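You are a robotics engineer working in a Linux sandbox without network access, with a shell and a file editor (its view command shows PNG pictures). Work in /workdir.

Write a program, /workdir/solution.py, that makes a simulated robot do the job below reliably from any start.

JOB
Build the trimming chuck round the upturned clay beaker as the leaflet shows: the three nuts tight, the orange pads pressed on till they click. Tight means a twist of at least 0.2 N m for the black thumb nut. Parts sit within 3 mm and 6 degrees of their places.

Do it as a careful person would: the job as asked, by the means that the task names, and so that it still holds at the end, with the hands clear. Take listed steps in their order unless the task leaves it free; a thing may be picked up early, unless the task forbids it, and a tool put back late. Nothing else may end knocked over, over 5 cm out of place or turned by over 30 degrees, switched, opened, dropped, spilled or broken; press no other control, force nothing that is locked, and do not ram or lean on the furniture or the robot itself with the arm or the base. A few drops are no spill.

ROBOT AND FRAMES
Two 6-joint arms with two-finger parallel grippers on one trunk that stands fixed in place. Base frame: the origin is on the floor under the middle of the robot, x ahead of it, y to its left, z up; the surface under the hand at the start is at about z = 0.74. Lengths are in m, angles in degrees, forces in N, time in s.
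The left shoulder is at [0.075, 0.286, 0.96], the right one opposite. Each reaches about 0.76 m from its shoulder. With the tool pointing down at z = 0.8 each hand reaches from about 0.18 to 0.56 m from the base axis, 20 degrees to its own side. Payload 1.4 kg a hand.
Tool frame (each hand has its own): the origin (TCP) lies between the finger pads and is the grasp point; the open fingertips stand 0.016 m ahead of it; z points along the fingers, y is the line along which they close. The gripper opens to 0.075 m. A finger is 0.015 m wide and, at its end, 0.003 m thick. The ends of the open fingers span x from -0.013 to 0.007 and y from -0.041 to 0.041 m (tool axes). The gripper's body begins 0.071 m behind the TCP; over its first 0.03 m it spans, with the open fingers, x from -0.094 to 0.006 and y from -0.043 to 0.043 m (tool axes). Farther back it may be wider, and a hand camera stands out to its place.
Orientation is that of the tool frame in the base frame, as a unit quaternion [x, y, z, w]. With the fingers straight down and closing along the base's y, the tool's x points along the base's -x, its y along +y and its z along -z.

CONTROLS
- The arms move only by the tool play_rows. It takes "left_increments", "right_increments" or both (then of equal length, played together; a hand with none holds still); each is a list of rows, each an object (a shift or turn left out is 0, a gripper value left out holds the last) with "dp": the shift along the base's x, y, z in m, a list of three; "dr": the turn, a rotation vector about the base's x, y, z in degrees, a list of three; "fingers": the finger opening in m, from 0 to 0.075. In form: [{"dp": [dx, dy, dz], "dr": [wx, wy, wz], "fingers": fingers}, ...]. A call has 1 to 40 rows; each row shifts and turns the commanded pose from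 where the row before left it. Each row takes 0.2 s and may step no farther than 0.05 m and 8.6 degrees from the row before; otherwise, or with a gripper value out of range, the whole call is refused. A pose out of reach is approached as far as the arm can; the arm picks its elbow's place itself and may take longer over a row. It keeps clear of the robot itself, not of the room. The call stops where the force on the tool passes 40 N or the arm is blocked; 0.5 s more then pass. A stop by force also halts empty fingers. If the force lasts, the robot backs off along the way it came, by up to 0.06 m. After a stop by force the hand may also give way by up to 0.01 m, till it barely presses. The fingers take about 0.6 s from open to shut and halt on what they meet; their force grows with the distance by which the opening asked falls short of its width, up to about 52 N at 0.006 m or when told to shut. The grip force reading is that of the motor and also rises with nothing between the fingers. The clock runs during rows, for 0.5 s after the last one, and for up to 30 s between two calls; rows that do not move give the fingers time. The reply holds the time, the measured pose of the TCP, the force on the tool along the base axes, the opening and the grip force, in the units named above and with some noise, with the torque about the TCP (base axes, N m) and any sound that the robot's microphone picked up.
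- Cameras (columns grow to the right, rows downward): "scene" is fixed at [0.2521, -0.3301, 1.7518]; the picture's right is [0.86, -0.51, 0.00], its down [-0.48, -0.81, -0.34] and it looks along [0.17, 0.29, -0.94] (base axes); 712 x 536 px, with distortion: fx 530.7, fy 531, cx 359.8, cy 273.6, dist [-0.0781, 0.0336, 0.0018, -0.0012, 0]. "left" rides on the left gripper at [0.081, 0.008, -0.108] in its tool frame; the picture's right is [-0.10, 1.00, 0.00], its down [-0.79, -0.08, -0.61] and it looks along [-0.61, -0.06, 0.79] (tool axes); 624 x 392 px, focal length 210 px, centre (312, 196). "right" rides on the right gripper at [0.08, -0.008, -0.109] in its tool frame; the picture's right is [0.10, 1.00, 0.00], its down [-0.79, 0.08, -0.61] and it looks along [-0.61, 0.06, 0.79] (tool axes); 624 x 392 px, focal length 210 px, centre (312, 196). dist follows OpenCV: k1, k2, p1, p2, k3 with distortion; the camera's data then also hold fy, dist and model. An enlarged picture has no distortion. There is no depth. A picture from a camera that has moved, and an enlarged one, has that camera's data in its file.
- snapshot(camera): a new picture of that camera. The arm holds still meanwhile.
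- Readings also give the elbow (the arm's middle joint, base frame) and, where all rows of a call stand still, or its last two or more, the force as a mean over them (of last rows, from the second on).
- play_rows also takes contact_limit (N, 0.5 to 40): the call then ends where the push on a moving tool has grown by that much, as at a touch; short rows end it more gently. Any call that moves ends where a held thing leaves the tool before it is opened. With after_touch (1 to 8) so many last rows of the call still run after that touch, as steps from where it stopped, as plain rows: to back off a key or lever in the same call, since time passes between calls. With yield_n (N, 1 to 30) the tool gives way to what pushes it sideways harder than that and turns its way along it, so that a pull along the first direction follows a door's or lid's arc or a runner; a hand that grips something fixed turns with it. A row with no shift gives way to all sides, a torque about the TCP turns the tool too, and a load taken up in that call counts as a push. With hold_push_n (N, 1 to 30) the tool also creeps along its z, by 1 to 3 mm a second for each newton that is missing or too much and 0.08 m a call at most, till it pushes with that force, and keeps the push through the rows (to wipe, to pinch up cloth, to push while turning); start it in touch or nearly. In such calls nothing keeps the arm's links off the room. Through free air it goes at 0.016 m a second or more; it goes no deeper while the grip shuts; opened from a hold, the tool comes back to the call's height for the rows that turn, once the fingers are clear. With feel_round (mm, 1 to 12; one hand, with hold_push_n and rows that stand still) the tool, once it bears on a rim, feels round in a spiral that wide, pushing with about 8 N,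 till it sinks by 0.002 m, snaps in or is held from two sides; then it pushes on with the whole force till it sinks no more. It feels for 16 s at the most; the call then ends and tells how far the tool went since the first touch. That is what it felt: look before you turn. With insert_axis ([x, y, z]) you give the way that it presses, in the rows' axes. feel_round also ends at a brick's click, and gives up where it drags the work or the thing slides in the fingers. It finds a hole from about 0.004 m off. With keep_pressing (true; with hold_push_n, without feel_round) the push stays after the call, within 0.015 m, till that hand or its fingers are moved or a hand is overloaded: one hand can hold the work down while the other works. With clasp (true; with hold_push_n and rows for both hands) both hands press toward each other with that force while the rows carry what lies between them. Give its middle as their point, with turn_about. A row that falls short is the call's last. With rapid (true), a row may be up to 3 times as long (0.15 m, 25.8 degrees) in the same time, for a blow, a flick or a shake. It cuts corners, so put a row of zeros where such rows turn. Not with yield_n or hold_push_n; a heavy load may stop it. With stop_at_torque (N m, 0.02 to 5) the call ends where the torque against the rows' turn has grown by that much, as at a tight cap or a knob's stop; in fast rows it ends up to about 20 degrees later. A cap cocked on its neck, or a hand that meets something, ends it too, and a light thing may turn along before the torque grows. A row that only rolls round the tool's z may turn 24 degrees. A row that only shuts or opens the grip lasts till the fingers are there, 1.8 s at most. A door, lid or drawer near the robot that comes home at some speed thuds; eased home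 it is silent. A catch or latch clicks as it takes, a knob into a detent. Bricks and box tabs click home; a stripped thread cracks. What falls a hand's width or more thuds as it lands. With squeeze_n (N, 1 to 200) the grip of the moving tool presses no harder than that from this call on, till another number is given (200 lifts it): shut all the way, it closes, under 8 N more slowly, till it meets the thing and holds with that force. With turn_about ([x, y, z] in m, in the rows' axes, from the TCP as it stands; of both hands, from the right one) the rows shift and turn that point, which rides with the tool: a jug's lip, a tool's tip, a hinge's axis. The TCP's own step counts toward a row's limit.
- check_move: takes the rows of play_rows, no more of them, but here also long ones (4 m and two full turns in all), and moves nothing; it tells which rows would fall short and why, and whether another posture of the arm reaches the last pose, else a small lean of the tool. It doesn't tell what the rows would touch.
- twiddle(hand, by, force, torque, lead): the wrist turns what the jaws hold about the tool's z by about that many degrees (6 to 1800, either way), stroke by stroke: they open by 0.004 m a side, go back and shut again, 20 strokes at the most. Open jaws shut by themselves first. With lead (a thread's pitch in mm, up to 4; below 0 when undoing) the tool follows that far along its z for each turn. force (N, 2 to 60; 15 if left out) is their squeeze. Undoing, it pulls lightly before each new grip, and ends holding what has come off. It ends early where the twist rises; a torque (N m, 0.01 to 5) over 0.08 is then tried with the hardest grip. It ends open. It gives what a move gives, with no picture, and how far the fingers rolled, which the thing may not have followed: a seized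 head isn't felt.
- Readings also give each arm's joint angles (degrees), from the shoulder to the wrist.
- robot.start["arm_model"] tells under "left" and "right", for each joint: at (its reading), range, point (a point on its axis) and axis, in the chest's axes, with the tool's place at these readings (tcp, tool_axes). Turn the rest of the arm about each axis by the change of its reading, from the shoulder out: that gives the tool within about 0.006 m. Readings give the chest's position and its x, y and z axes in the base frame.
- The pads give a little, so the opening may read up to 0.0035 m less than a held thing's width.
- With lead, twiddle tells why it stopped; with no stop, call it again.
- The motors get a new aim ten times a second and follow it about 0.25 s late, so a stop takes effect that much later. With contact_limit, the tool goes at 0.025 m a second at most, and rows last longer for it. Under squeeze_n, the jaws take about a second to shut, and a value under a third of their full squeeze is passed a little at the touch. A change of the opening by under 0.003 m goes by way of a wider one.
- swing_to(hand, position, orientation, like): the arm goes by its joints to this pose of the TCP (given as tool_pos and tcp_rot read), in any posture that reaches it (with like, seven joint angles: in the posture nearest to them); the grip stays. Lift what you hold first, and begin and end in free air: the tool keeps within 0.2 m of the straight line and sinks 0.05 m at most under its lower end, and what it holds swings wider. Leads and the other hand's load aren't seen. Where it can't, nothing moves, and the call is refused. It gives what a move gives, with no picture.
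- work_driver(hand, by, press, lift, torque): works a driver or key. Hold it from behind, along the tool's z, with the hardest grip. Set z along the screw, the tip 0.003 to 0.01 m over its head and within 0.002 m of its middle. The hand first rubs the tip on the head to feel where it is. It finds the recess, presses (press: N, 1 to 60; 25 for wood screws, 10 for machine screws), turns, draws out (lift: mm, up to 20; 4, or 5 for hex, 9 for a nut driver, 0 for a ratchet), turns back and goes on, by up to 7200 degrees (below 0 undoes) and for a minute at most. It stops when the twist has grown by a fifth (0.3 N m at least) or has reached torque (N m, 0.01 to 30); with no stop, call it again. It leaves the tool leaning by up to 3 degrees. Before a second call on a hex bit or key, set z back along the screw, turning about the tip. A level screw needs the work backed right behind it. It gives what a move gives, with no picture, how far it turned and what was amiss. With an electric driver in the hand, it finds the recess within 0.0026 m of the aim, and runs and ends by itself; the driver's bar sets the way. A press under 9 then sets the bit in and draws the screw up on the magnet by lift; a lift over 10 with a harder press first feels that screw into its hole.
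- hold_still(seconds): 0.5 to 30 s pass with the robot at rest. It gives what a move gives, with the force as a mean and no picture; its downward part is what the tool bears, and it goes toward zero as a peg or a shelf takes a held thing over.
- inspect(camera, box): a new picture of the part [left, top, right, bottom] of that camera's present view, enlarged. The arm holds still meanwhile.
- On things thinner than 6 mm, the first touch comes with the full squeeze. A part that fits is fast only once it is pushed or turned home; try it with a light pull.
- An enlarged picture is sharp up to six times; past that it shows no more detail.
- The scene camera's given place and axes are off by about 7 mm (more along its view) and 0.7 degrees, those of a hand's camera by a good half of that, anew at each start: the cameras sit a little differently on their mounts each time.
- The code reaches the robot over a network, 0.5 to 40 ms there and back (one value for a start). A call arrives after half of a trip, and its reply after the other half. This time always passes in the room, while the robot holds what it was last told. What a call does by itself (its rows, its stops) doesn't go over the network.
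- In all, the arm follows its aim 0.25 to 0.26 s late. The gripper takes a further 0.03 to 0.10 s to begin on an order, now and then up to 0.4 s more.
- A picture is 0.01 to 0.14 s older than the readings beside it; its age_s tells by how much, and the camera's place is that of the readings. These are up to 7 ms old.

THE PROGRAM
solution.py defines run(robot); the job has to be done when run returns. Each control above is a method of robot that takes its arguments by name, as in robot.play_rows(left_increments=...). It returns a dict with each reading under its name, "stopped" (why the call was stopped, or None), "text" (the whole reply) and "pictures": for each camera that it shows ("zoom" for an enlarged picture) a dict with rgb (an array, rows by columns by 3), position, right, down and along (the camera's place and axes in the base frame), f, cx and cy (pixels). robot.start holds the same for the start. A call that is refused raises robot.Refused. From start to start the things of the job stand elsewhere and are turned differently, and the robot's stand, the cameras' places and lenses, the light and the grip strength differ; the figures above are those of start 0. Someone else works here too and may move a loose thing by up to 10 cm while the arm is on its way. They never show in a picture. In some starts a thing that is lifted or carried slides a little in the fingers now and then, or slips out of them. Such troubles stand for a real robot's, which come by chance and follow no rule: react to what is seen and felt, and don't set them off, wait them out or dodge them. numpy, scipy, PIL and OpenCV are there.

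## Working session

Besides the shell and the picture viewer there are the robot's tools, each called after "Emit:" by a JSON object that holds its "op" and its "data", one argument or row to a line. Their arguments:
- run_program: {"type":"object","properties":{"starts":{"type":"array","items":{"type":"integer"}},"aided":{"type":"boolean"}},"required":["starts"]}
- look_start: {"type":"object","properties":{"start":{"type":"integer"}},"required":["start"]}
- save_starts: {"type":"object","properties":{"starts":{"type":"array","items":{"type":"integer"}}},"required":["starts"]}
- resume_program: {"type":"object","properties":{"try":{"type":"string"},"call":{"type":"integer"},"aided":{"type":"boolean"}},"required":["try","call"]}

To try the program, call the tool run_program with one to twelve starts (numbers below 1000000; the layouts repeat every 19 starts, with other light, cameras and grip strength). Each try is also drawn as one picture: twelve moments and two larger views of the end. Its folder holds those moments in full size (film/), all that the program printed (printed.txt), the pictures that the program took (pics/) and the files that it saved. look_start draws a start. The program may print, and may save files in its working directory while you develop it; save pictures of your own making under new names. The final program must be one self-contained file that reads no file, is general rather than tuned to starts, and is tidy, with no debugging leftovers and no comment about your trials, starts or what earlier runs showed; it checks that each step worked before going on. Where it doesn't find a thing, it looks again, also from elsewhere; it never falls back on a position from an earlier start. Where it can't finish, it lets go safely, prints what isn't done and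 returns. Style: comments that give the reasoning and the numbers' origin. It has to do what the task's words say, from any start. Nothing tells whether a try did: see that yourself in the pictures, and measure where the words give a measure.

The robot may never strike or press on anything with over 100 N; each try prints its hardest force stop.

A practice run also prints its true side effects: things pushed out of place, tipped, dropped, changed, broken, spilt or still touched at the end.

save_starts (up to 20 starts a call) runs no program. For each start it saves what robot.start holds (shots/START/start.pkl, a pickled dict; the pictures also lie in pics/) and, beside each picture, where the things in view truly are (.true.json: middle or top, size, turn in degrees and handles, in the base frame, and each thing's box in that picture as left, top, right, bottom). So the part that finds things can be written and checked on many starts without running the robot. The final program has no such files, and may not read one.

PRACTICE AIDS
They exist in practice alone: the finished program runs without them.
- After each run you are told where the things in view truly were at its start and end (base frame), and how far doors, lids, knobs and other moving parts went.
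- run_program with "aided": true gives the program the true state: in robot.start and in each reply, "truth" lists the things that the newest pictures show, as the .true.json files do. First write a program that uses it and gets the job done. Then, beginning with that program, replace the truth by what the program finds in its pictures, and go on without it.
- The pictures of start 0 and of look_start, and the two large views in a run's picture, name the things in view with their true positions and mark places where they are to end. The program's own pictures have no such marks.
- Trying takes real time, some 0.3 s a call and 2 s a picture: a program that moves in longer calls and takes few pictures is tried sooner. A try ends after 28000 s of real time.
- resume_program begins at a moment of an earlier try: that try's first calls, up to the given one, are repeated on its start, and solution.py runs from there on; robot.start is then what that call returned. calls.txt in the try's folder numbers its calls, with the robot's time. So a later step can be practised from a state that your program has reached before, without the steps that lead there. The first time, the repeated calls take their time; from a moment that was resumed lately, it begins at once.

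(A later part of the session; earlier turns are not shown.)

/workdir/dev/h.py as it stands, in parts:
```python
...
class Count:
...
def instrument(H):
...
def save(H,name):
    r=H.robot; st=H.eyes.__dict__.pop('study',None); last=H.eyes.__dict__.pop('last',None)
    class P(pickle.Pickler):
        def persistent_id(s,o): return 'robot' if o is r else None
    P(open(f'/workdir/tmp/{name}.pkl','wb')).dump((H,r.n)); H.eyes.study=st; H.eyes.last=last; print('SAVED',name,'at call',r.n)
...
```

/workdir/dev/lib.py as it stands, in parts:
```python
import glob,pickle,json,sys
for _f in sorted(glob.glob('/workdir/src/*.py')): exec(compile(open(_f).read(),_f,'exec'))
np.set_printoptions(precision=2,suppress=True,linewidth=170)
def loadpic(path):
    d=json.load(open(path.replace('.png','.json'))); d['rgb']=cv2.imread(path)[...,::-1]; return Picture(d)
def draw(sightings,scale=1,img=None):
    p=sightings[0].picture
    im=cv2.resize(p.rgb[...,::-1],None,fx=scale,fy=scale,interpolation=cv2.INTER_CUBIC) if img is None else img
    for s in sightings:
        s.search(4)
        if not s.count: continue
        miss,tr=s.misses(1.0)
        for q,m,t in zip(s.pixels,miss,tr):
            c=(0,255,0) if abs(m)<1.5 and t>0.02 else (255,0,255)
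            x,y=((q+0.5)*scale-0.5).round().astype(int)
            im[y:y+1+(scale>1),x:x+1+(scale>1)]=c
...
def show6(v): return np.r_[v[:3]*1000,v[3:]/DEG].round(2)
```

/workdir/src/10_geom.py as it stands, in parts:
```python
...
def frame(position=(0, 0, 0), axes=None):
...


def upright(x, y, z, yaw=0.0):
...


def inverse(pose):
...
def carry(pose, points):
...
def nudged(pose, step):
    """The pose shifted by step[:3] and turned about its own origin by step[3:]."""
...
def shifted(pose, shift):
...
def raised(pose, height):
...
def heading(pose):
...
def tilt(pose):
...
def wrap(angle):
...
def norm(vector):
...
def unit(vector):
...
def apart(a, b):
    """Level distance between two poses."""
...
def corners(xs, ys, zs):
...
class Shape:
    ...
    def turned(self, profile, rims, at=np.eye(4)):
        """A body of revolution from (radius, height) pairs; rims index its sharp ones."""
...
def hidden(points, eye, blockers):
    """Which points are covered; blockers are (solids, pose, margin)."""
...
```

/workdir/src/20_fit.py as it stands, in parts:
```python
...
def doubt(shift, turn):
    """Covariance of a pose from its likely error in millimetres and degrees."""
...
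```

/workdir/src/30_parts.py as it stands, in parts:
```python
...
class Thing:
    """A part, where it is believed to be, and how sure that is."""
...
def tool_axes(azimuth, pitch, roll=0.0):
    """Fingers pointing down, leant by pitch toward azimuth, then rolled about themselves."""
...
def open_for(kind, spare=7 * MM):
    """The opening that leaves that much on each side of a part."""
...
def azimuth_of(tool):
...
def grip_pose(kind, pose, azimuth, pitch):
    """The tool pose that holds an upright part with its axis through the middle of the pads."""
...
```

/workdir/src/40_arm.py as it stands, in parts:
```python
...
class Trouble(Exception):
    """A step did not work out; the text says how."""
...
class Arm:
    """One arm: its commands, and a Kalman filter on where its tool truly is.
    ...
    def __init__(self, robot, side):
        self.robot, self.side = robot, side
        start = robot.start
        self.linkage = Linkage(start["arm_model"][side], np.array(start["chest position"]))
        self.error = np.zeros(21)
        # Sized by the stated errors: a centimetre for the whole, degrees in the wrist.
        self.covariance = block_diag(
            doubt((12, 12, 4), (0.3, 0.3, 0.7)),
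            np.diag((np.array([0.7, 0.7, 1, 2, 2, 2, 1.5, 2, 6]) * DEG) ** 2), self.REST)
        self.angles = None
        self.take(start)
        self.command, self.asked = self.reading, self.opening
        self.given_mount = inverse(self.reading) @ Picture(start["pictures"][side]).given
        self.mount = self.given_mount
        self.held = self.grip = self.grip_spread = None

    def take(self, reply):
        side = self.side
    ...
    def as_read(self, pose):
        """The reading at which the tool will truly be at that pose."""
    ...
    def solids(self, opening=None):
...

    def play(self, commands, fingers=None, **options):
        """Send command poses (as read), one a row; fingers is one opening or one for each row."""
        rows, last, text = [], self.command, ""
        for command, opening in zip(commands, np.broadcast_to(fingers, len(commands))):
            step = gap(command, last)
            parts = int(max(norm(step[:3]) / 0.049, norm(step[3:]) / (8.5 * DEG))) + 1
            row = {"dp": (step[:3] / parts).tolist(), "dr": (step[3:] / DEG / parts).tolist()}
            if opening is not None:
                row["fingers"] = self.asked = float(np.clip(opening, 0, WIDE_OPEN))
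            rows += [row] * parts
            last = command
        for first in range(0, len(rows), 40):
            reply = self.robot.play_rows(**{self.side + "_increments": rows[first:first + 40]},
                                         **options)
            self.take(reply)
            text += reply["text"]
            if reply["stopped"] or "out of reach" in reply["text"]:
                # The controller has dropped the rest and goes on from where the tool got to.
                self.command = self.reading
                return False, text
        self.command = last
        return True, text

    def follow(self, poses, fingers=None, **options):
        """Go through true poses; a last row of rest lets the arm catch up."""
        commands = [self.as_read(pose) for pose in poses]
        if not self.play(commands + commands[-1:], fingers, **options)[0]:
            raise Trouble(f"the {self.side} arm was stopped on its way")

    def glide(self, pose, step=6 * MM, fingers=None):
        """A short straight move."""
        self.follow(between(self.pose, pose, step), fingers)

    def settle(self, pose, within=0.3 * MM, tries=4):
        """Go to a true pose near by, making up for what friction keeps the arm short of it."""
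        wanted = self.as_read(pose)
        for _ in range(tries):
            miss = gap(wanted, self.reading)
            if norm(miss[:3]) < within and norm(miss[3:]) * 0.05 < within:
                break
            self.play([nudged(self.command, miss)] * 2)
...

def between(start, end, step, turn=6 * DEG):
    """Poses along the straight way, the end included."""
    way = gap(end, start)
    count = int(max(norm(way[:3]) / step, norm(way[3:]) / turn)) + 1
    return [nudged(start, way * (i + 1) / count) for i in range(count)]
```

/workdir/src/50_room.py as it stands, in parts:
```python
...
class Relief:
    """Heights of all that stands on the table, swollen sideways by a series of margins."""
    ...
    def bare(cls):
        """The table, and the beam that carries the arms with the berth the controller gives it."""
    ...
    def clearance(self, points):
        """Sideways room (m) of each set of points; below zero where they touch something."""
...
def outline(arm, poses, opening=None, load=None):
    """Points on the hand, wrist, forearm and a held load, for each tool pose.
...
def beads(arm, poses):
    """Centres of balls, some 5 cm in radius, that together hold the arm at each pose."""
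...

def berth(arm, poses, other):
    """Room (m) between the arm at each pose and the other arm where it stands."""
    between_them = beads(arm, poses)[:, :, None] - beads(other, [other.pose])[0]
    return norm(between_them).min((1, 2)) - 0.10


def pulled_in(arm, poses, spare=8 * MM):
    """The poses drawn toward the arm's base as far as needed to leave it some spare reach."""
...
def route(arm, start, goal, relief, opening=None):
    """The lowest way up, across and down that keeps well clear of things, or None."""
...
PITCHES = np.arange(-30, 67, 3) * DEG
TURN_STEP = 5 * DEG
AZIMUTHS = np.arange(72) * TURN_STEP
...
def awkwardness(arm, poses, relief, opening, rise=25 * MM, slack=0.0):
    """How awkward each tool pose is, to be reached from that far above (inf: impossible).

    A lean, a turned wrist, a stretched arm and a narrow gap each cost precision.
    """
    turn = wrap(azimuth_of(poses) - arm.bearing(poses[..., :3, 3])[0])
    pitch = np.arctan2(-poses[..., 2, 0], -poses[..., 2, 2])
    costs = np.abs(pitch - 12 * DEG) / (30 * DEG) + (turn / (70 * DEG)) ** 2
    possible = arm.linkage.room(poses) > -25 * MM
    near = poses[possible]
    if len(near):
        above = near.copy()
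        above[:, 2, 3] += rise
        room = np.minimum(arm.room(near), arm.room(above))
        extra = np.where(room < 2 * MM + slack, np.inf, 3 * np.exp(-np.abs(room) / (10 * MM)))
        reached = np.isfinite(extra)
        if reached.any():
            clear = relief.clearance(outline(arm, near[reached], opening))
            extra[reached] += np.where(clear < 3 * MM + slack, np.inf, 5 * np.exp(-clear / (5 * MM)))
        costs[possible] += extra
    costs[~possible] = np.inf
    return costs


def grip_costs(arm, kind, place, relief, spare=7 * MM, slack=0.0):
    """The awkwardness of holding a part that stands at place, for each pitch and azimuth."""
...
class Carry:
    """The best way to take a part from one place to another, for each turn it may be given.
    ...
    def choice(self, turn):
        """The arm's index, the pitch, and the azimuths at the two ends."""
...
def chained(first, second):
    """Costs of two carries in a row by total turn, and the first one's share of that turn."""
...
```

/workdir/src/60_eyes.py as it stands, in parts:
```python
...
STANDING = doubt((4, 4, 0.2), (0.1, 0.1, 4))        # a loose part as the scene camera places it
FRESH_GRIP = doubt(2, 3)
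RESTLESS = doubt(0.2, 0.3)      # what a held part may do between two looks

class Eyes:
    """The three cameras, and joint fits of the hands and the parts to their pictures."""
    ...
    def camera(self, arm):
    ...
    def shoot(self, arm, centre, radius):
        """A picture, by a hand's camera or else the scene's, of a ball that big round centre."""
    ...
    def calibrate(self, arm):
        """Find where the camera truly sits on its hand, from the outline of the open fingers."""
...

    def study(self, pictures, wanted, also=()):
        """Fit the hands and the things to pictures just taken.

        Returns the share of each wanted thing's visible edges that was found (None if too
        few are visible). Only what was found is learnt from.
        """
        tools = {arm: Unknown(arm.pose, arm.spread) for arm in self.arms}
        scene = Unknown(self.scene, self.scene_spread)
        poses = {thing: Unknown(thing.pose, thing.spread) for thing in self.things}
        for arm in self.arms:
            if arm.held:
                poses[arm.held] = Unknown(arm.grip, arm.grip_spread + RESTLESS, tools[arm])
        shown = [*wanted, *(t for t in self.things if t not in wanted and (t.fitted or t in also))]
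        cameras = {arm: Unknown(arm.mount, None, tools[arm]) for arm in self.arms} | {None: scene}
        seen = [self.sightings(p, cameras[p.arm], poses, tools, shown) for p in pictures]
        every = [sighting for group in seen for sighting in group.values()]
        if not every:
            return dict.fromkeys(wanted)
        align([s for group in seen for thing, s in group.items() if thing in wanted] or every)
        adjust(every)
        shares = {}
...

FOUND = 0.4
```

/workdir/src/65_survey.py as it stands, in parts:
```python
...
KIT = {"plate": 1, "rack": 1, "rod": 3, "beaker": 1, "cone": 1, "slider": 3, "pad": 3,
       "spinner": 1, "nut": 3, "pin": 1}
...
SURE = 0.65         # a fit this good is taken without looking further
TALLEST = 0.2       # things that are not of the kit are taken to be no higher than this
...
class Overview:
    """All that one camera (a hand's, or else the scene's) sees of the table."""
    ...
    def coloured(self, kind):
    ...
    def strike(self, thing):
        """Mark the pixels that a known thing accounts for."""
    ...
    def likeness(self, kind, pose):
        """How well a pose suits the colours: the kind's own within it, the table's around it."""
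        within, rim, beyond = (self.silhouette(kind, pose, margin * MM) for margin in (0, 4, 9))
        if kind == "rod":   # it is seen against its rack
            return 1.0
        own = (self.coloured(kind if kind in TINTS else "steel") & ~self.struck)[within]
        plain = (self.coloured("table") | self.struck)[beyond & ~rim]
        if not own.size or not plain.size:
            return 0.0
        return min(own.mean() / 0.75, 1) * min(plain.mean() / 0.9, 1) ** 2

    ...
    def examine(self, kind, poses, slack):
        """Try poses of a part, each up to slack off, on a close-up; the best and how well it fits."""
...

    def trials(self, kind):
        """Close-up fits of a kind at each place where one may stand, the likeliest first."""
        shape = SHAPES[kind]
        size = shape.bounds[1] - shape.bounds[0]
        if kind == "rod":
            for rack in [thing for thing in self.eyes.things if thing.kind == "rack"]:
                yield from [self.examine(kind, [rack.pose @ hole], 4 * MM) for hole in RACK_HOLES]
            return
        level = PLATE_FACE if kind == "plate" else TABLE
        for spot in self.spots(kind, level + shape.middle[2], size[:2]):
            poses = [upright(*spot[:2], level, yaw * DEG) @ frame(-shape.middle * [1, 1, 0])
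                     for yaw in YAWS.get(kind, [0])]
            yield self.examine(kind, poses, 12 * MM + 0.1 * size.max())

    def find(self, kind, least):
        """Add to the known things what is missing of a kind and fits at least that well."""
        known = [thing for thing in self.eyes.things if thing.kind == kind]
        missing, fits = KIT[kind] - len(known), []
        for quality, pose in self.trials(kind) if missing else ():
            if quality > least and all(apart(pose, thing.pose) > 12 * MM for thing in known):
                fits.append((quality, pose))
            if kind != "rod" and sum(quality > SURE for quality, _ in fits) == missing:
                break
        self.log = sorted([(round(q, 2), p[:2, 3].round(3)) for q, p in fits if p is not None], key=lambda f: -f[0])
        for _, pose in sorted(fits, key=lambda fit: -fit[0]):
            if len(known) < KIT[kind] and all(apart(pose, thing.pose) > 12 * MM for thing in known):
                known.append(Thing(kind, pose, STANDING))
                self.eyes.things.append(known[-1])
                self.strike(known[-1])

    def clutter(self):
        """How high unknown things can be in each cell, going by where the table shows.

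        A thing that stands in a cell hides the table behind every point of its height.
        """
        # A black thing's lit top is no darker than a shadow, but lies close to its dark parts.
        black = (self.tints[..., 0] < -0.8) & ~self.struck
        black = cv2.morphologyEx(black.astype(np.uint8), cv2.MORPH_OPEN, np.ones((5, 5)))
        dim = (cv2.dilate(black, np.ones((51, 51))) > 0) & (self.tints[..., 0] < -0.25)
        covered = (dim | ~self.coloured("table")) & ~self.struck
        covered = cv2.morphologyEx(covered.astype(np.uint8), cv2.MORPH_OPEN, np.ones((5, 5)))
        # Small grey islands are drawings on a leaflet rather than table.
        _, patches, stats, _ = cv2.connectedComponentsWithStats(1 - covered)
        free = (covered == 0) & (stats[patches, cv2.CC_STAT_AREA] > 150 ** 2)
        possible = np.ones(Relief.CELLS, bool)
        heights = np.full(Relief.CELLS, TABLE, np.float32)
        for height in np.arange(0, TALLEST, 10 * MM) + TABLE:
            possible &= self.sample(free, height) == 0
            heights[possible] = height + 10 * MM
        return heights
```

```bash
cd /workdir && python - <<'EOF'
p='src/40_arm.py'; s=open(p).read()
s=s.replace('''        self.held = self.grip = self.grip_spread = None
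''','''        self.held = self.grip = self.grip_spread = None
        self.heard = ""
''')
s=s.replace('''        self.command, self.asked = self.reading, self.opening
''','''        self.command = self.reading
''')
a=s.index("    def play(self"); b=s.index("def between(")
s=s[:a]+'''    def play(self, commands, fingers=None, **options):
        """Send command poses (as read), one a row; whether the arm went through them all."""
        rows, last = [], self.command
        for command in commands:
            step = gap(command, last)
            parts = int(max(norm(step[:3]) / 0.049, norm(step[3:]) / (8.5 * DEG))) + 1
            row = {"dp": (step[:3] / parts).tolist(), "dr": (step[3:] / DEG / parts).tolist()}
            if fingers is not None:
                row["fingers"] = float(np.clip(fingers, 0, WIDE_OPEN))
            rows += [row] * parts
            last = command
        for first in range(0, len(rows), 40):
            reply = self.robot.play_rows(**{self.side + "_increments": rows[first:first + 40]},
                                         **options)
            self.take(reply)
            self.heard += "".join(line for line in reply["text"].split("\\n") if "heard" in line)
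            if reply["stopped"] or "out of reach" in reply["text"]:
                # The controller has dropped the rest and goes on from where the tool got to.
                self.command = self.reading
                return False
        self.command = last
        return True

    def reach_for(self, poses, fingers=None, **options):
        """Go through true poses; a last row of rest lets the arm catch up."""
        commands = [self.as_read(pose) for pose in poses]
        return self.play(commands + commands[-1:], fingers, **options)

    def follow(self, poses, fingers=None):
        """The same through free air, where the reading also tells what is truly commanded.

        Part of the lag is friction, which turns with the motion, so only a share is believed;
        least in height, where the lag has to tell a touch.
        """
        if not self.reach_for(poses, fingers):
            raise Trouble(f"the {self.side} arm was stopped on its way")
        self.command = nudged(self.command, self.lag * [0.4, 0.4, 0.15, 0.4, 0.4, 0.4])

    def glide(self, pose, step=6 * MM, fingers=None):
        """A short straight move."""
        self.follow(between(self.pose, pose, step), fingers)

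    @property
    def lag(self):
        return gap(self.reading, self.command)

    def set_fingers(self, opening, **options):
        self.play([self.command] * 2, opening, **options)


'''+s[b:]
open(p,'w').write(s)

p='src/50_room.py'; s=open(p).read()
s=s.replace('''def berth(arm, poses, other):
    """Room (m) between the arm at each pose and the other arm where it stands."""
    between_them = beads(arm, poses)[:, :, None] - beads(other, [other.pose])[0]
''','''def berth(arm, poses, other, other_poses=()):
    """Room (m) between the arm at each pose and the other, where that is and is about to be."""
    theirs = beads(other, [other.pose, *other_poses]).reshape(-1, 3)
    between_them = beads(arm, poses)[:, :, None] - theirs
''')
s=s.replace('''    A lean, a turned wrist, a stretched arm and a narrow gap each cost precision.
''','''    A lean, a turned wrist, a stretched arm, a narrow gap and a blocked view each cost precision.
''')
s=s.replace('''        costs[possible] += extra
''','''            sight = np.linspace(arm.mount[:3, 3], PAD_MIDDLE, 20)[:-3]
            sight = sight @ near[:, :3, :3].transpose(0, 2, 1) + near[:, None, :3, 3]
            extra += relief.clearance(sight) < 8 * MM
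        costs[possible] += extra
''')
open(p,'w').write(s)

p='src/65_survey.py'; s=open(p).read()
s=s.replace('''        if kind == "rod":   # it is seen against its rack
            return 1.0
''','')
s=s.replace('''        within, rim, beyond = (self''','''        if kind != "plate" and pose[2, 3] > TABLE + 4 * MM:     # it is seen against its support
            return 1.0
        within, rim, beyond = (self''')
s=s.replace('''    def trials(self, kind):
        """Close-up fits of a kind at each place where one may stand, the likeliest first."""
''','''    def trials(self, kind, hints):
        """Close-up fits of a kind at each place where one may stand, the likeliest first."""
        for pose in hints:
            yield self.examine(kind, [pose], 8 * MM)
''')
s=s.replace("def find(self, kind, least):","def find(self, kind, least, hints=()):").replace("self.trials(kind) if","self.trials(kind, hints) if")
s=s.replace('''        black = (self.tints[..., 0] < -0.8) & ~self.struck
        black = cv2.morphologyEx(black.astype(np.uint8), cv2.MORPH_OPEN, np.ones((5, 5)))
        dim = (cv2.dilate(black, np.ones((51, 51))) > 0) & (self.tints[..., 0] < -0.25)
        covered = (dim | ~self.coloured("table")) & ~self.struck
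''','''        known = ndimage.binary_dilation(self.struck, iterations=6)
        black = ndimage.binary_opening((self.tints[..., 0] < -0.9) & ~known, iterations=3)
        dim = ndimage.binary_dilation(black, iterations=25) & (self.tints[..., 0] < -0.25)
        covered = (dim | ~self.coloured("table")) & ~known
''')
s=s.replace('''            if quality > least and all(apart(pose, thing.pose) > 12 * MM for thing in known):
                fits.append((quality, pose))
''','''            if quality > least and all(apart(pose, thing.pose) > 12 * MM for thing in known):
                fits = [fit for fit in fits if apart(pose, fit[1]) > 12 * MM or fit[0] > quality]
                if all(apart(pose, fit[1]) > 12 * MM for fit in fits):
                    fits.append((quality, pose))
''')
s=s.replace('''        for _, pose in sorted(fits, key=lambda fit: -fit[0]):
            if len(known) < KIT[kind] and all(apart(pose, thing.pose) > 12 * MM for thing in known):
                known.append(Thing(kind, pose, STANDING))
                self.eyes.things.append(known[-1])
                self.strike(known[-1])
''','''        for _, pose in sorted(fits, key=lambda fit: -fit[0])[:missing]:
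            self.eyes.things.append(Thing(kind, pose, STANDING))
            self.strike(self.eyes.things[-1])
''')
open(p,'w').write(s)
EOF
cat > src/70_moves.py <<'EOF'


# ---------------------------------------------------------------- handling

REGRIP = 1.5    # what setting a part down on the way counts as, against awkwardness


class Hands:
    """Both arms and the cameras at work on the things of one table."""

    def __init__(self, robot):
        self.robot = robot
        self.arms = [Arm(robot, "left"), Arm(robot, "right")]
        self.things = []
        self.eyes = Eyes(robot, self.arms, self.things)
        self.ground = np.full(Relief.CELLS, TABLE + TALLEST, np.float32)
        self.plate = self.bench = None

    def other(self, arm):
        return self.arms[1 - self.arms.index(arm)]

    def loose(self, kind):
        return [thing for thing in self.things if thing.kind == kind and not thing.fitted]

    def relief(self, *without):
        held = [arm.held for arm in self.arms]
        return Relief(self.ground, [t for t in self.things if t not in held and t not in without])

    def look(self, wanted, centre, radius, *arms):
        """Fit things to close-ups by these arms' cameras (None: the scene's).

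        Tells whether the first thing was found and none of the others is plainly missing.
        """
        shares = self.eyes.study([self.eyes.shoot(arm, centre, radius) for arm in arms], wanted)
        return shares[wanted[0]] is not None and all(s is None or s >= FOUND for s in shares.values())

    def find_again(self, thing, margin, *arms):
        """Look at one part, held or not, where it is believed to be."""
        holder = next((arm for arm in self.arms if arm.held is thing), None)
        middle = carry(holder.pose @ holder.grip if holder else thing.pose, thing.shape.middle)
        if not self.look([thing], middle, thing.shape.reach + margin, *arms):
            raise Trouble(f"the {thing.kind} is not where it should be")

    # ------------------------------------------------------------ getting about

    def aloft(self, arm, bearing=None, pitch=10 * DEG):
        """A pose high and near the arm's base; without a bearing, well to its own side."""
        if bearing is None:
            bearing = 85 * DEG if arm.side == "left" else -85 * DEG
        place = arm.linkage.base + [0.26 * np.cos(bearing), 0.26 * np.sin(bearing), 1.0]
        return frame(place, tool_axes(bearing, pitch))

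    def make_room(self, arm, way):
        """Send the other arm aside if it stands in this one's way."""
        other = self.other(arm)
        if berth(arm, way, other).min() < min(0.03, berth(arm, [arm.pose], other)[0] - MM):
            self.travel(other, self.aloft(other, 40 * DEG if other.side == "left" else -40 * DEG))

    def travel(self, arm, goal, opening=None):
        """Go to a pose by a clear way."""
        relief = self.relief()
        width = arm.opening if opening is None else max(opening, arm.opening)
        way = route(arm, arm.pose, goal, relief, width)
        if way is None:
            middle = self.aloft(arm, arm.bearing(arm.pose[:3, 3])[0])
            legs = [route(arm, *ends, relief, width) for ends in ((arm.pose, middle), (middle, goal))]
            if None in legs:
                raise Trouble(f"the {arm.side} arm finds no clear way")
            way = legs[0] + legs[1]
        self.make_room(arm, way)
        arm.follow(way, opening)

    def take_post(self, worker, centre, lowest):
        """Bring the idle hand's camera to where it sees the work across the worker's own view.

        Returns the idle arm, or None (the scene camera) if it has no such place.
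        """
        arm = self.other(worker)
        own_view = unit((centre - self.eyes.camera(worker)[:3, 3]) * [1, 1, 0])
        poses = [arm.pose]
        for way, rise, distance, aside in itertools.product(
                np.arange(0, 360, 12) * DEG, np.array([22, 35, 50]) * DEG, (0.23, 0.3, 0.4, 0.5),
                np.array([-30, 0, 30]) * DEG):
            eye = centre + distance * rot(UP * way) @ [-np.cos(rise), 0, np.sin(rise)]
            # 22 degrees off the tool's axis the view passes well beyond the fingertips.
            axes = tool_axes(way + aside, 68 * DEG - rise)
            poses.append(frame(eye - axes @ arm.mount[:3, 3], axes))
        relief, poses = self.relief(), np.array(poses)
        for allowed in (lambda: arm.linkage.room(poses) > 25 * MM,
                        lambda: berth(arm, poses, worker, [lowest]) > 0.05,
                        lambda: relief.clearance(outline(arm, poses, WIDE_OPEN) - 0.02 * UP) > 0.02):
            poses = poses[allowed()]
            if not len(poses):
                return None
        cameras = poses @ arm.mount
        sight = centre - cameras[:, :3, 3]
        moves = norm(poses[:, :3, 3] - arm.pose[:3, 3])
        costs = (1.5 * (unit(sight * [1, 1, 0]) @ own_view) ** 2 + norm(sight) / 0.3
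                 + 0.4 * (moves > MM) + 0.3 * moves + 6 * (1 - (unit(sight) * cameras[:, :3, 2]).sum(1)))
        blockers = [(worker.solids(), worker.pose, 3 * MM)]
        blockers += [(t.shape.solids, t.pose, -0.3 * MM) for t in self.things
                     if t is not worker.held and norm(t.place - centre) < 0.25]
        points = centre + corners((-0.012, 0, 0.012), (-0.012, 0, 0.012), (0, 0.006))

        def cost_with_view(i):
            own = [(arm.solids(WIDE_OPEN)[:9], poses[i], 3 * MM)]
            return costs[i] + 4 * hidden(points, cameras[i, :3, 3], blockers + own).mean()

        for i in sorted(np.argsort(costs)[:60], key=cost_with_view)[:6]:
            if moves[i] < MM:
                return arm
            way = route(arm, arm.pose, poses[i], relief, WIDE_OPEN)
            if way and berth(arm, way, worker).min() > min(0.02, berth(arm, [arm.pose], worker)[0] - MM):
                arm.follow(way, WIDE_OPEN)
                return arm
        return None

    # ------------------------------------------------------------ taking stock

    def survey(self):
        """Find every loose part afresh, and how high other things may stand.

        The scene camera looks with the arms aside and with them ahead, as each hides some of
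        the table. The hands' cameras add views from the side. Doubtful fits are taken last.
        """
        for arm in self.arms:
            self.travel(arm, self.aloft(arm), WIDE_OPEN)
        hints = [thing for thing in self.things if not thing.fitted]
        self.things[:] = [thing for thing in self.things if thing.fitted]
        self.ground = np.full_like(self.ground, TABLE + TALLEST)
        hulls = []

        def take_in(arm, least):
            view = Overview(self.eyes, arm)
            for kind in KIT:
                view.find(kind, least, [thing.pose for thing in hints if thing.kind == kind])
                if self.plate is None and self.things:
                    self.anchor(self.things[0])
                if self.plate is None:
                    return
            hulls.append(view.clutter())

        def face(arm, aside):
            ahead = arm.bearing(self.plate.place)[0] if self.plate else 0.0
            aside = aside if arm.side == "left" else -aside
            self.travel(arm, self.aloft(arm, np.clip(ahead, -1, 1) + aside, 30 * DEG))

        take_in(None, SURE)
        for arm in self.arms:
            face(arm, 0.0)
        take_in(None, SURE)
        if self.plate is None:
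            take_in(None, FOUND)
        if self.plate is None:
            raise Trouble("the plate is nowhere to be seen")
        for arm in self.arms:
            if self.register(arm):
                take_in(arm, SURE)
                face(arm, 40 * DEG)
                take_in(arm, SURE)
        for aside in (None, 0.0, 40 * DEG):
            if len(self.things) < sum(KIT.values()):
                for arm in self.arms:
                    self.travel(arm, self.aloft(arm)) if aside is None else face(arm, aside)
                take_in(None, FOUND)
        self.ground = np.maximum(np.min(hulls, 0), Relief.bare())
        if self.bench is None:  # between the parts as they were laid out there is surely table
            self.bench = ConvexHull([thing.place[:2] for thing in self.things], qhull_options="QJ")

    def anchor(self, plate):
        """The plate, as first seen, fixes the frame that cameras and arms are fitted into."""
        self.plate, plate.spread, plate.fitted = plate, None, True
        self.look([plate], plate.place, 0.13, None)

    def register(self, arm):
        """Tie an arm to the plate; its camera is first tied to its fingers."""
        for rise in (0, 20 * MM, 40 * MM):
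            if rise:
                arm.glide(raised(arm.pose, 20 * MM))
            arm.calibrated = arm.calibrated or self.eyes.calibrate(arm)
            if arm.calibrated and self.look([self.plate], self.plate.place, 0.14, arm, None):
                return True
        return False

    # ------------------------------------------------------------ picking up and setting down

    def spare_spots(self, thing, relief, count=8):
        """Empty places on the table, the handiest for the two arms first."""
        height = relief.layers[0].reshape(relief.CELLS)
        room = ndimage.distance_transform_edt(height < TABLE + MM)[::5, ::5] * relief.CELL
        places = relief.places()[::5, ::5]
        radius = np.abs(np.array(thing.shape.bounds)[:, :2]).max()
        distances = np.array([arm.bearing(places)[1] for arm in self.arms])
        outside = (places @ self.bench.equations[:, :2].T + self.bench.equations[:, 2]).max(-1)
        costs = (np.abs(distances - 0.38).max(0) + 0.3 * norm(places - self.plate.place[:2])
                 - np.minimum(room, radius + 0.05))
        costs[(room < radius + 0.022) | (distances.min(0) > 0.55) | (outside > 0.04)] = np.inf
        spots = []
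        while len(spots) < count and np.isfinite(costs.min()):
            spots.append(np.r_[places.reshape(-1, 2)[costs.argmin()], TABLE])
            costs[norm(places - spots[-1][:2]) < 0.05] = np.inf
        return spots

    def plan(self, thing, goal):
        """The next carry toward a goal, as (cost, arm, pitch, azimuths, pose to go to).

        Where no one grip suits both ends, the part goes by way of a spare spot, where
        it can change hands and pitch and be turned.
        """
        kind, relief = thing.kind, self.relief(thing)

        def costs(place, **options):
            return np.array([grip_costs(arm, kind, place, relief, **options) for arm in self.arms])

        here, there = costs(thing.place), costs(goal[:3, 3], spare=RELEASE, slack=2 * MM)
        turn = round(wrap(heading(goal) - heading(thing.pose)) / TURN_STEP) % len(AZIMUTHS)
        direct = Carry(kind, here, there)
        best = direct.costs[turn], direct.choice(turn), goal
        if best[0] > here.min() + there.min() + REGRIP:
            for place in self.spare_spots(thing, relief):
                spot = costs(place, slack=3 * MM)
                first, onward = Carry(kind, here, spot), Carry(kind, spot, there).costs
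                onward = np.minimum(onward, chained(Carry(kind, spot, spot).costs, onward)[0] + REGRIP)
                total, share = chained(first.costs, onward)
                if total[turn] + REGRIP < best[0]:
                    best = (total[turn] + REGRIP, first.choice(share[turn]),
                            upright(*place, heading(thing.pose) + AZIMUTHS[share[turn]]))
        cost, (arm, pitch, *azimuths), pose = best
        return cost, self.arms[arm], pitch, azimuths, pose

    def straddle(self, arm, thing, azimuth, pitch, spare=7 * MM):
        """Bring the open fingers down on both sides of a part, looking at each stage."""
        clear = thing.shape.height - GRIPS[thing.kind][1] * MM

        def grip(height=0.0):
            return raised(grip_pose(thing.kind, thing.pose, azimuth, pitch), height)

        self.travel(arm, pulled_in(arm, [grip(clear + 25 * MM)])[0], open_for(thing.kind, spare))
        self.make_room(arm, [grip()])
        self.find_again(thing, 25 * MM, arm)
        arm.glide(grip(clear + 4 * MM))
        self.find_again(thing, 5 * MM, arm)
        arm.glide(grip())
        self.find_again(thing, 5 * MM, arm)
        if norm(gap(grip(), arm.pose)[:3]) > 1.2 * MM:
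            arm.glide(grip())

    def pick(self, arm, thing, azimuth, pitch):
        width, tips, squeeze = GRIPS[thing.kind]
        self.straddle(arm, thing, azimuth, pitch)
        arm.set_fingers(0.0, squeeze_n=squeeze)
        if abs(arm.opening - width * MM) > 4.5 * MM:
            raise Trouble(f"the fingers missed the {thing.kind}")
        arm.held, arm.grip, arm.grip_spread = thing, inverse(arm.pose) @ thing.pose, FRESH_GRIP
        arm.grip[1, 3] -= carry(arm.grip, [0, 0, (tips + 4) * MM])[1]     # the jaws centre it
        arm.glide(pulled_in(arm, [raised(arm.pose, 25 * MM)], 4 * MM)[0])
        self.check_hold(arm)

    def check_hold(self, arm, *watchers):
        """See how the part sits in the fingers now, as it may have slid."""
        thing = arm.held
        if arm.opening < (GRIPS[thing.kind][0] - 5) * MM:
            raise Trouble(f"the {thing.kind} has slipped out")
        arm.grip_spread = FRESH_GRIP
        self.find_again(thing, 12 * MM, arm, *watchers)

    def holding(self, arm, pose, azimuth, height=0.0):
        """The tool pose that puts the held part over pose; a round one may face any way."""
        if arm.held.kind != "slider":
            pose = pose @ upright(0, 0, 0, azimuth - azimuth_of(pose @ inverse(arm.grip)))
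        return raised(pose @ inverse(arm.grip), height)

    def lower(self, arm, pose, azimuth, end, leg=6 * MM, give=3 * MM):
        """Bring the held part down to a height over pose, or until it bears.

        The arm is a spring of some 2 N/mm, so how far it stays behind its command tells the
        push better than the force reading does. Returns the height that the part got to.
        """
        def reached():
            return (arm.pose @ arm.grip)[2, 3] - pose[2, 3]

        height = reached() - max(arm.lag[2], 0)
        while height > end + 1e-6 and arm.lag[2] < give:
            heights = np.linspace(height, max(height - leg, end), 4)[1:]
            height = heights[-1]
            if not arm.reach_for([self.holding(arm, pose, azimuth, h) for h in heights]):
                raise Trouble(f"the {arm.side} arm was stopped with the {arm.held.kind}")
        return reached()

    def let_go(self, arm):
        """Take the push off, open the fingers a little and draw them up clear of the part."""
        thing = arm.held
        arm.play([nudged(arm.reading, np.r_[0, 0, -MM, 0, 0, 0])] * 2)
        thing.pose, thing.spread = arm.pose @ arm.grip, doubt(2, 2)
        arm.held = None
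        arm.set_fingers(open_for(thing.kind, RELEASE), squeeze_n=200)
        self.rise_from(arm, thing)

    def rise_from(self, arm, thing):
        clear = thing.shape.height - GRIPS[thing.kind][1] * MM + 12 * MM
        arm.glide(pulled_in(arm, [raised(arm.pose, clear)], 3 * MM)[0])

    def set_down(self, arm, pose, azimuth):
        """Stand the held part on the table."""
        thing = arm.held
        self.travel(arm, self.holding(arm, pose, azimuth, 25 * MM))
        self.check_hold(arm)
        arm.glide(self.holding(arm, pose, azimuth, 6 * MM))
        self.lower(arm, pose, azimuth, -12 * MM, leg=3 * MM, give=2.5 * MM)
        self.let_go(arm)
        thing.pose, thing.spread = upright(*thing.place[:2], TABLE, heading(thing.pose)), STANDING
        self.find_again(thing, 10 * MM, arm)
EOF
cat > src/80_job.py <<'EOF'


# ---------------------------------------------------------------- the chuck

# The leaflet's steps 2 to 9, in its order. For each kind of part: what guides it, the middle
# of the mouth (stud's tip, hole, ...) on that guide, and the heights over the plate's face
# of that mouth and of the part's underside when it is home.
STEPS = {
    "slider": ("plate", (STUD_CIRCLE, 0, STUD_HEIGHT), STUD_HEIGHT, 0.0),
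    "nut": ("plate", (STUD_CIRCLE, 0, STUD_HEIGHT), STUD_HEIGHT, SLIDER_BAR),
    "pin": ("plate", (0, 0, 0), 0.0, -PIN_HOLE),
    "cone": ("pin", (0, 0, 46 * MM), 46 * MM - PIN_HOLE, 0.0),
    "beaker": ("cone", (0, 0, 10 * MM), 46 * MM - PIN_HOLE, 0.0),
    "rod": ("slider", (0, 0, SOCKET_MOUTH), SOCKET_MOUTH, SOCKET_FLOOR),
    "pad": ("rod", (0, 0, 72 * MM), SOCKET_FLOOR + 72 * MM, SOCKET_FLOOR + ROD_COLLAR),
    "spinner": ("beaker", (0, 0, 105 * MM), 105 * MM, 105 * MM),
}
PLAY = doubt(0.7, 1)        # how much a fitted part can shift and rock in its seat
THREAD_PITCH = 1 * MM
TIGHT = 0.45                # N m; twice what is asked leaves room for error in the reading


class Seat:
    """One place in the chuck and the part that sits there."""

    def __init__(self, kind, slot, guide):
        self.kind, self.slot, self.guide = kind, slot, guide
        self.thing, self.done = None, False
        self.point, mouth, self.level = STEPS[kind][1:]
        self.depth = mouth - self.level
        # A nut only drops as far as the start of its thread, some 7 mm short of home.
        self.home = 9 * MM if kind == "nut" else 2.3 * MM

    def __str__(self):
        return self.kind + (f" {self.slot + 1}" if KIT[self.kind] > 1 else "")

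    @property
    def mouth(self):
        """The frame of the mouth, upright, where the guide was last seen."""
        guide = self.guide.thing
        pose = guide.pose @ SLOTS[self.slot] if guide.kind == "plate" else guide.pose
        x, y, _ = carry(pose, self.point)
        return upright(x, y, PLATE_FACE + self.level + self.depth, heading(pose))

    @property
    def goal(self):
        return self.mouth @ frame((-SLIDER_SPAN if self.kind == "slider" else 0, 0, -self.depth))

    def offset(self, pose):
        """How far a part at that pose is to the side of the mouth's axis, and above home."""
        hole = pose @ frame((SLIDER_SPAN if self.kind == "slider" else 0, 0, 0))
        return apart(hole, self.mouth), pose[2, 3] - self.goal[2, 3]

    def holds(self, pose):
        """Whether a part at that pose is home, with margin on the 3 mm and 6 degrees allowed."""
        aside, above = self.offset(pose)
        return aside < (1.6 if self.kind == "spinner" else 2.8) * MM and above < self.home and tilt(pose) < 4.5 * DEG


class Job(Hands):
    """Builds the chuck seat by seat, and takes stock afresh whenever something goes wrong."""

    def __init__(self, robot):
        super().__init__(robot)
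        self.base = Seat.__new__(Seat)
        self.seats = []
        for kind, (guide, *_) in STEPS.items():
            guides = [seat for seat in self.seats if seat.kind == guide] or [self.base]
            self.seats += [Seat(kind, slot, guides[slot % len(guides)]) for slot in range(KIT[kind])]

    def next_seat(self):
        """The open seat of the earliest step; the farthest first, lest near parts bar the way."""
        waiting = [seat for seat in self.seats if not seat.done]
        return max((seat for seat in waiting if seat.kind == waiting[0].kind), default=None,
                   key=lambda seat: min(arm.bearing(seat.mouth[:3, 3])[1] for arm in self.arms))

    def fill(self, seat):
        """Fetch a part for a seat, by as many carries as it takes, and put it in."""
        things = self.loose(seat.kind)
        if not things:
            raise Trouble(f"no loose {seat.kind} is to be seen")
        seat.thing = next((thing for thing in things if seat.holds(thing.pose)), None)
        for _ in range(6):
            if seat.thing:
                seat.thing.fitted, seat.thing.spread = True, PLAY
                return
            goal = seat.goal
            plan, thing = min(((self.plan(thing, goal), thing) for thing in things), key=lambda p: p[0][0])
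            cost, arm, pitch, (taken, placed), pose = plan
            print("plan", seat, round(cost, 2), arm.side, round(pitch / DEG), round(taken / DEG), round(placed / DEG), thing.place, pose[:3, 3])  # DEV
            if not np.isfinite(cost):
                raise Trouble(f"no hand can take the {seat.kind}")
            things = [thing]
            self.pick(arm, thing, taken, pitch)
            if pose is not goal:
                self.set_down(arm, pose, placed)
            elif self.insert(arm, seat, placed):
                seat.thing = thing
        raise Trouble(f"the {seat} will not sit")

    def insert(self, arm, seat, azimuth):
        """Put the held part into its seat and let go; whether it is seen to sit there."""
        thing, guide = arm.held, seat.guide.thing
        self.travel(arm, self.holding(arm, seat.goal, azimuth, seat.depth + 15 * MM))
        centre = seat.mouth[:3, 3]
        lowest = self.holding(arm, seat.goal, azimuth)
        self.make_room(arm, [lowest])
        cameras = arm, self.take_post(arm, centre, lowest)
        self.look([self.plate], centre, 0.1, *cameras)
        self.check_hold(arm, cameras[1])

        def see():
            if guide.spread is not None:
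                guide.spread = PLAY
            if not self.look([thing], centre, max(thing.shape.reach, 25 * MM), *cameras):
                self.check_hold(arm, cameras[1])
            print("   at", np.round(np.array(seat.offset(thing.pose)) / MM, 1), round(tilt(thing.pose) / DEG, 1), "lag", np.round(arm.lag[:3] / MM, 1))  # DEV
            return seat.offset(thing.pose)

        for stir in np.array([2.5, 3, 3.5, 4, 4.5]) * MM:
            for _ in range(3):
                arm.glide(self.holding(arm, seat.goal, azimuth, seat.depth + 3 * MM))
                if see()[0] < 1.0 * MM:
                    break
            self.work_in(arm, seat, azimuth, stir)
            arm.grip_spread = arm.grip_spread + doubt(1, 1)     # a push may shift it in the grip
            aside, above = see()
            if above < seat.home and (seat.depth > 0 or aside < 1.3 * MM):
                break
        else:
            raise Trouble(f"the {seat} will not go in")
        if seat.kind == "pad":
            self.click(arm, seat, azimuth)
        self.let_go(arm)
        self.find_again(thing, 10 * MM, *cameras)
        print("   final", seat, np.round(np.array(seat.offset(thing.pose)) / MM, 1), round(tilt(thing.pose) / DEG, 1))  # DEV
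        return seat.holds(thing.pose)

    def work_in(self, arm, seat, azimuth, stir):
        """Lower the part; where it catches on a rim, stir it under a light push and go on."""
        goal = seat.goal
        for _ in range(3):
            height = self.lower(arm, goal, azimuth, -6 * MM, leg=(4 if seat.depth else 2) * MM)
            print("   lowered", round(height / MM, 1), np.round(arm.lag[:3] / MM, 1))  # DEV
            if height < seat.home or not seat.depth:
                return
            poses = []
            for share in np.r_[np.linspace(0.3, 1, 20), 0]:     # two and a half widening rounds
                angle = 22 * share
                pose = shifted(goal, share * stir * np.array([np.cos(angle), np.sin(angle), 0]))
                if seat.kind == "slider":   # it must also find its way between the rails
                    pivot = frame((SLIDER_SPAN, 0, 0))
                    pose = pose @ pivot @ upright(0, 0, 0, share * 2.5 * DEG * np.sin(angle / 2)) @ inverse(pivot)
                poses.append(self.holding(arm, pose, azimuth, height - 2.5 * MM))
            arm.reach_for(poses)
            if (arm.pose @ arm.grip)[2, 3] - goal[2, 3] > height - 1.2 * MM:
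                return

    def click(self, arm, seat, azimuth):
        """Press a pad on until it has been heard to click; 14 mm of lag is about 20 N."""
        for give in np.array([5, 8, 11, 14]) * MM:
            self.lower(arm, seat.goal, azimuth, -20 * MM, leg=3 * MM, give=give)
            print("   press", np.round(arm.lag[:3] / MM, 1), arm.force, arm.heard)  # DEV
            if "snap" in arm.heard or "click" in arm.heard:
                return
        raise Trouble(f"the {seat} did not click")

    # ------------------------------------------------------------ nuts

    def strokes(self, nut):
        """The arm, pitch and run of azimuths (falling: clockwise) that turn a nut the most."""
        relief, best = self.relief(nut), (0, None)
        for arm in self.arms:
            tables = [grip_costs(arm, "nut", nut.place + UP * rise, relief, RELEASE, 4 * MM)
                      for rise in (0, PLATE_FACE + SLIDER_BAR - nut.place[2])]
            ahead = round(arm.bearing(nut.place)[0] / TURN_STEP)
            turns = np.arange(ahead + 17, ahead - 18, -1)   # wider strokes would miss the axis
            for pitch, costs in zip(PITCHES, np.maximum(*tables)):
                costs = costs[turns % len(AZIMUTHS)]
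                runs, count = ndimage.label(np.isfinite(costs))
                for run in (runs == i + 1 for i in range(count)):
                    worth = (run.sum() - 1) / (4 + costs[run].mean())
                    if worth > best[0]:
                        best = worth, (arm, pitch, turns[run] * TURN_STEP)
        if best[1] is None:
            raise Trouble("no hand can turn the nut")
        return best[1]

    def tighten(self, seat):
        """Run a nut down its stud, turning the leaning hand about the stud's axis, and seat it."""
        nut = seat.thing
        arm, pitch, azimuths = self.strokes(nut)
        print("strokes", arm.side, round(pitch / DEG), np.round(azimuths[[0, -1]] / DEG))  # DEV
        opening, sweep_angle = open_for("nut", RELEASE), azimuths[0] - azimuths[-1]
        wanted = np.linspace(azimuths[0], azimuths[-1], int(sweep_angle / (8 * DEG)) + 2)
        frictions = []

        def grip(azimuth, height):
            return grip_pose("nut", raised(seat.goal, height), azimuth, pitch)

        self.straddle(arm, nut, azimuths[-1], pitch, RELEASE)
        self.make_room(arm, [grip(azimuth, 0) for azimuth in wanted])
        for stroke in range(int(12 * 2 * np.pi / sweep_angle)):     # six or seven turns are due
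            height = seat.offset(nut.pose)[1]
            back = [azimuth for azimuth in wanted[::-1] if wrap(azimuth - azimuth_of(arm.pose)) > 0]
            arm.follow([grip(azimuth, height) for azimuth in [*back, wanted[0]]])
            nut.spread = doubt((0.4, 0.4, 1), 0.7)
            if stroke % 3 == 0:
                self.find_again(nut, 15 * MM, arm)
                height = seat.offset(nut.pose)[1]
            arm.set_fingers(0.0)
            if abs(arm.opening - GRIPS["nut"][0] * MM) > 4.5 * MM:
                raise Trouble("the fingers missed the nut")
            # A push of 3 N starts the thread; after that the hand only follows its lead.
            height -= 1.5 * MM if height > 4.5 * MM else 0
            leads = (wanted[0] - wanted) / (2 * np.pi) * THREAD_PITCH
            free = arm.reach_for([grip(a, height - lead) for a, lead in zip(wanted, leads)], stop_at_torque=0.3)
            friction = np.clip(np.median(frictions or [0]), 0, 0.3)
            print("   stroke", stroke, round(height / MM, 1), free, arm.torque, np.round(arm.lag / [MM, MM, MM, DEG, DEG, DEG], 1))  # DEV
            if free:
                frictions.append(arm.torque[2])
            azimuth, twists = azimuth_of(arm.pose), [arm.torque[2] - friction]
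            while not free and twists[-1] < TIGHT and wrap(azimuth - wanted[-1]) > 0:
                azimuth -= 5 * DEG
                arm.reach_for([grip(azimuth, height)] * 2)
                twists.append(arm.torque[2] - friction)
                print("      twist", round(twists[-1], 2), np.round(arm.lag[5] / DEG, 1))  # DEV
            arm.play([arm.reading] * 2) if not free else None
            arm.set_fingers(opening)
            nut.pose = raised(nut.pose, -leads[-1] if free else 0)
            # A weak grip slides round the nut before the full twist is reached.
            if max(twists) >= TIGHT or sum(twist > 0.3 for twist in twists) >= 5:
                break
        else:
            raise Trouble(f"{seat} does not come tight")
        self.rise_from(arm, nut)
        self.find_again(nut, 15 * MM, arm)
        print("   tight at", np.round(np.array(seat.offset(nut.pose)) / MM, 1))  # DEV
        if seat.offset(nut.pose)[1] > 2.5 * MM:
            raise Trouble(f"{seat} binds before it is down")

    # ------------------------------------------------------------ the whole

    def free_hands(self):
        """After a mishap: put down what is still held, open the fingers and lift them clear."""
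        for arm in self.arms:
            thing = arm.held
            if thing:
                arm.set_fingers(0.0)
                if arm.opening < (GRIPS[thing.kind][0] - 5) * MM:
                    arm.held = None
            if arm.held is None:
                arm.set_fingers(min(arm.opening + 2 * RELEASE, WIDE_OPEN), squeeze_n=200)
            arm.reach_for(between(arm.pose, pulled_in(arm, [raised(arm.pose, 35 * MM)], 4 * MM)[0], 6 * MM))
            if arm.held:
                self.put_aside(arm)

    def put_aside(self, arm):
        raise NotImplementedError

    def build(self):
        self.survey()
        self.base.thing = self.plate
        mishaps = 0
        while seat := self.next_seat():
            try:
                if seat.thing is None:
                    for arm in self.arms:
                        arm.heard = ""
                    self.fill(seat)
                if seat.kind == "nut":
                    self.tighten(seat)
                seat.done = True
            except Trouble as trouble:
                print(f"{seat}: {trouble}")
                mishaps += 1
                if mishaps > 3:
                    raise
                self.free_hands()
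                self.survey()
        for arm in self.arms:
            self.travel(arm, self.aloft(arm))
EOF
sed -i 's/        self.heard = ""/        self.heard, self.calibrated = "", False/' src/40_arm.py
python - <<'EOF'
p='/workdir/src/60_eyes.py'; s=open(p).read()
s=s.replace("def study(self, pictures, wanted, also=()):","def study(self, pictures, wanted):").replace("(t.fitted or t in also)","t.fitted")
s=s.replace("\n\nFOUND = 0.4\n","").replace("RESTLESS = ","FOUND = 0.4     # share of a part's visible edges that a picture must bear out\nRESTLESS = ")
open(p,'w').write(s)
EOF
cat > dev/h2.py <<'EOF'
"""dev runner: real Job with logging"""
from h import *
import h, traceback
h.KEEP=False
def start(robot):
    robot=Count(robot); H=Job(robot); instrument(H); watch(H); return H
def watch(H):
    import lib
    find=Overview.find
    if not hasattr(Overview,'_w'):
        Overview._w=1
        def f(s,kind,least,hints=()):
            n=len(s.eyes.things); find(s,kind,least,hints)
            if s.log: print(f'  find[{s.name}]',kind,[(float(q),*map(float,p)) for q,p in s.log])
        Overview.find=f
        sv=Hands.survey
        def g(s):
            sv(s); n=s.robot.n
            rel=s.relief().layers[0].reshape(Relief.CELLS)
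            cv2.imwrite(f'M{n:04d}.png',cv2.applyColorMap(((rel-TABLE)/0.2*255).clip(0,255).astype(np.uint8),cv2.COLORMAP_JET)[130:620,130:830][::-1,::-1])
            print('MISSING',{k:n-sum(t.kind==k for t in s.things) for k,n in KIT.items() if sum(t.kind==k for t in s.things)<n},'cal',[show6(gap(a.mount,a.given_mount))[:3] for a in s.arms])
        Hands.survey=g
        ns=Job.next_seat
        def nx(s):
            seat=ns(s); print('=====',seat,'call',s.robot.n,'t',s.robot.last['time_s'])
            if seat: save(s,f's_{tag()}_{s.robot.n}')
            return seat
        Job.next_seat=nx
def tag(): return os.path.basename(os.getcwd())
EOF
cat > solution.py <<'EOF'
import sys; sys.path.insert(0,'/workdir/dev')
from h2 import *
def run(robot):
    print(os.getcwd())
    H=start(robot); H.build()
EOF
python -c "
import sys; sys.path.insert(0,'dev')
from h2 import *"; df -h /workdir | tail -1; du -sh runs
```

```text
/dev/vda        252G  2.3G   79G   3% /
763M	runs
```

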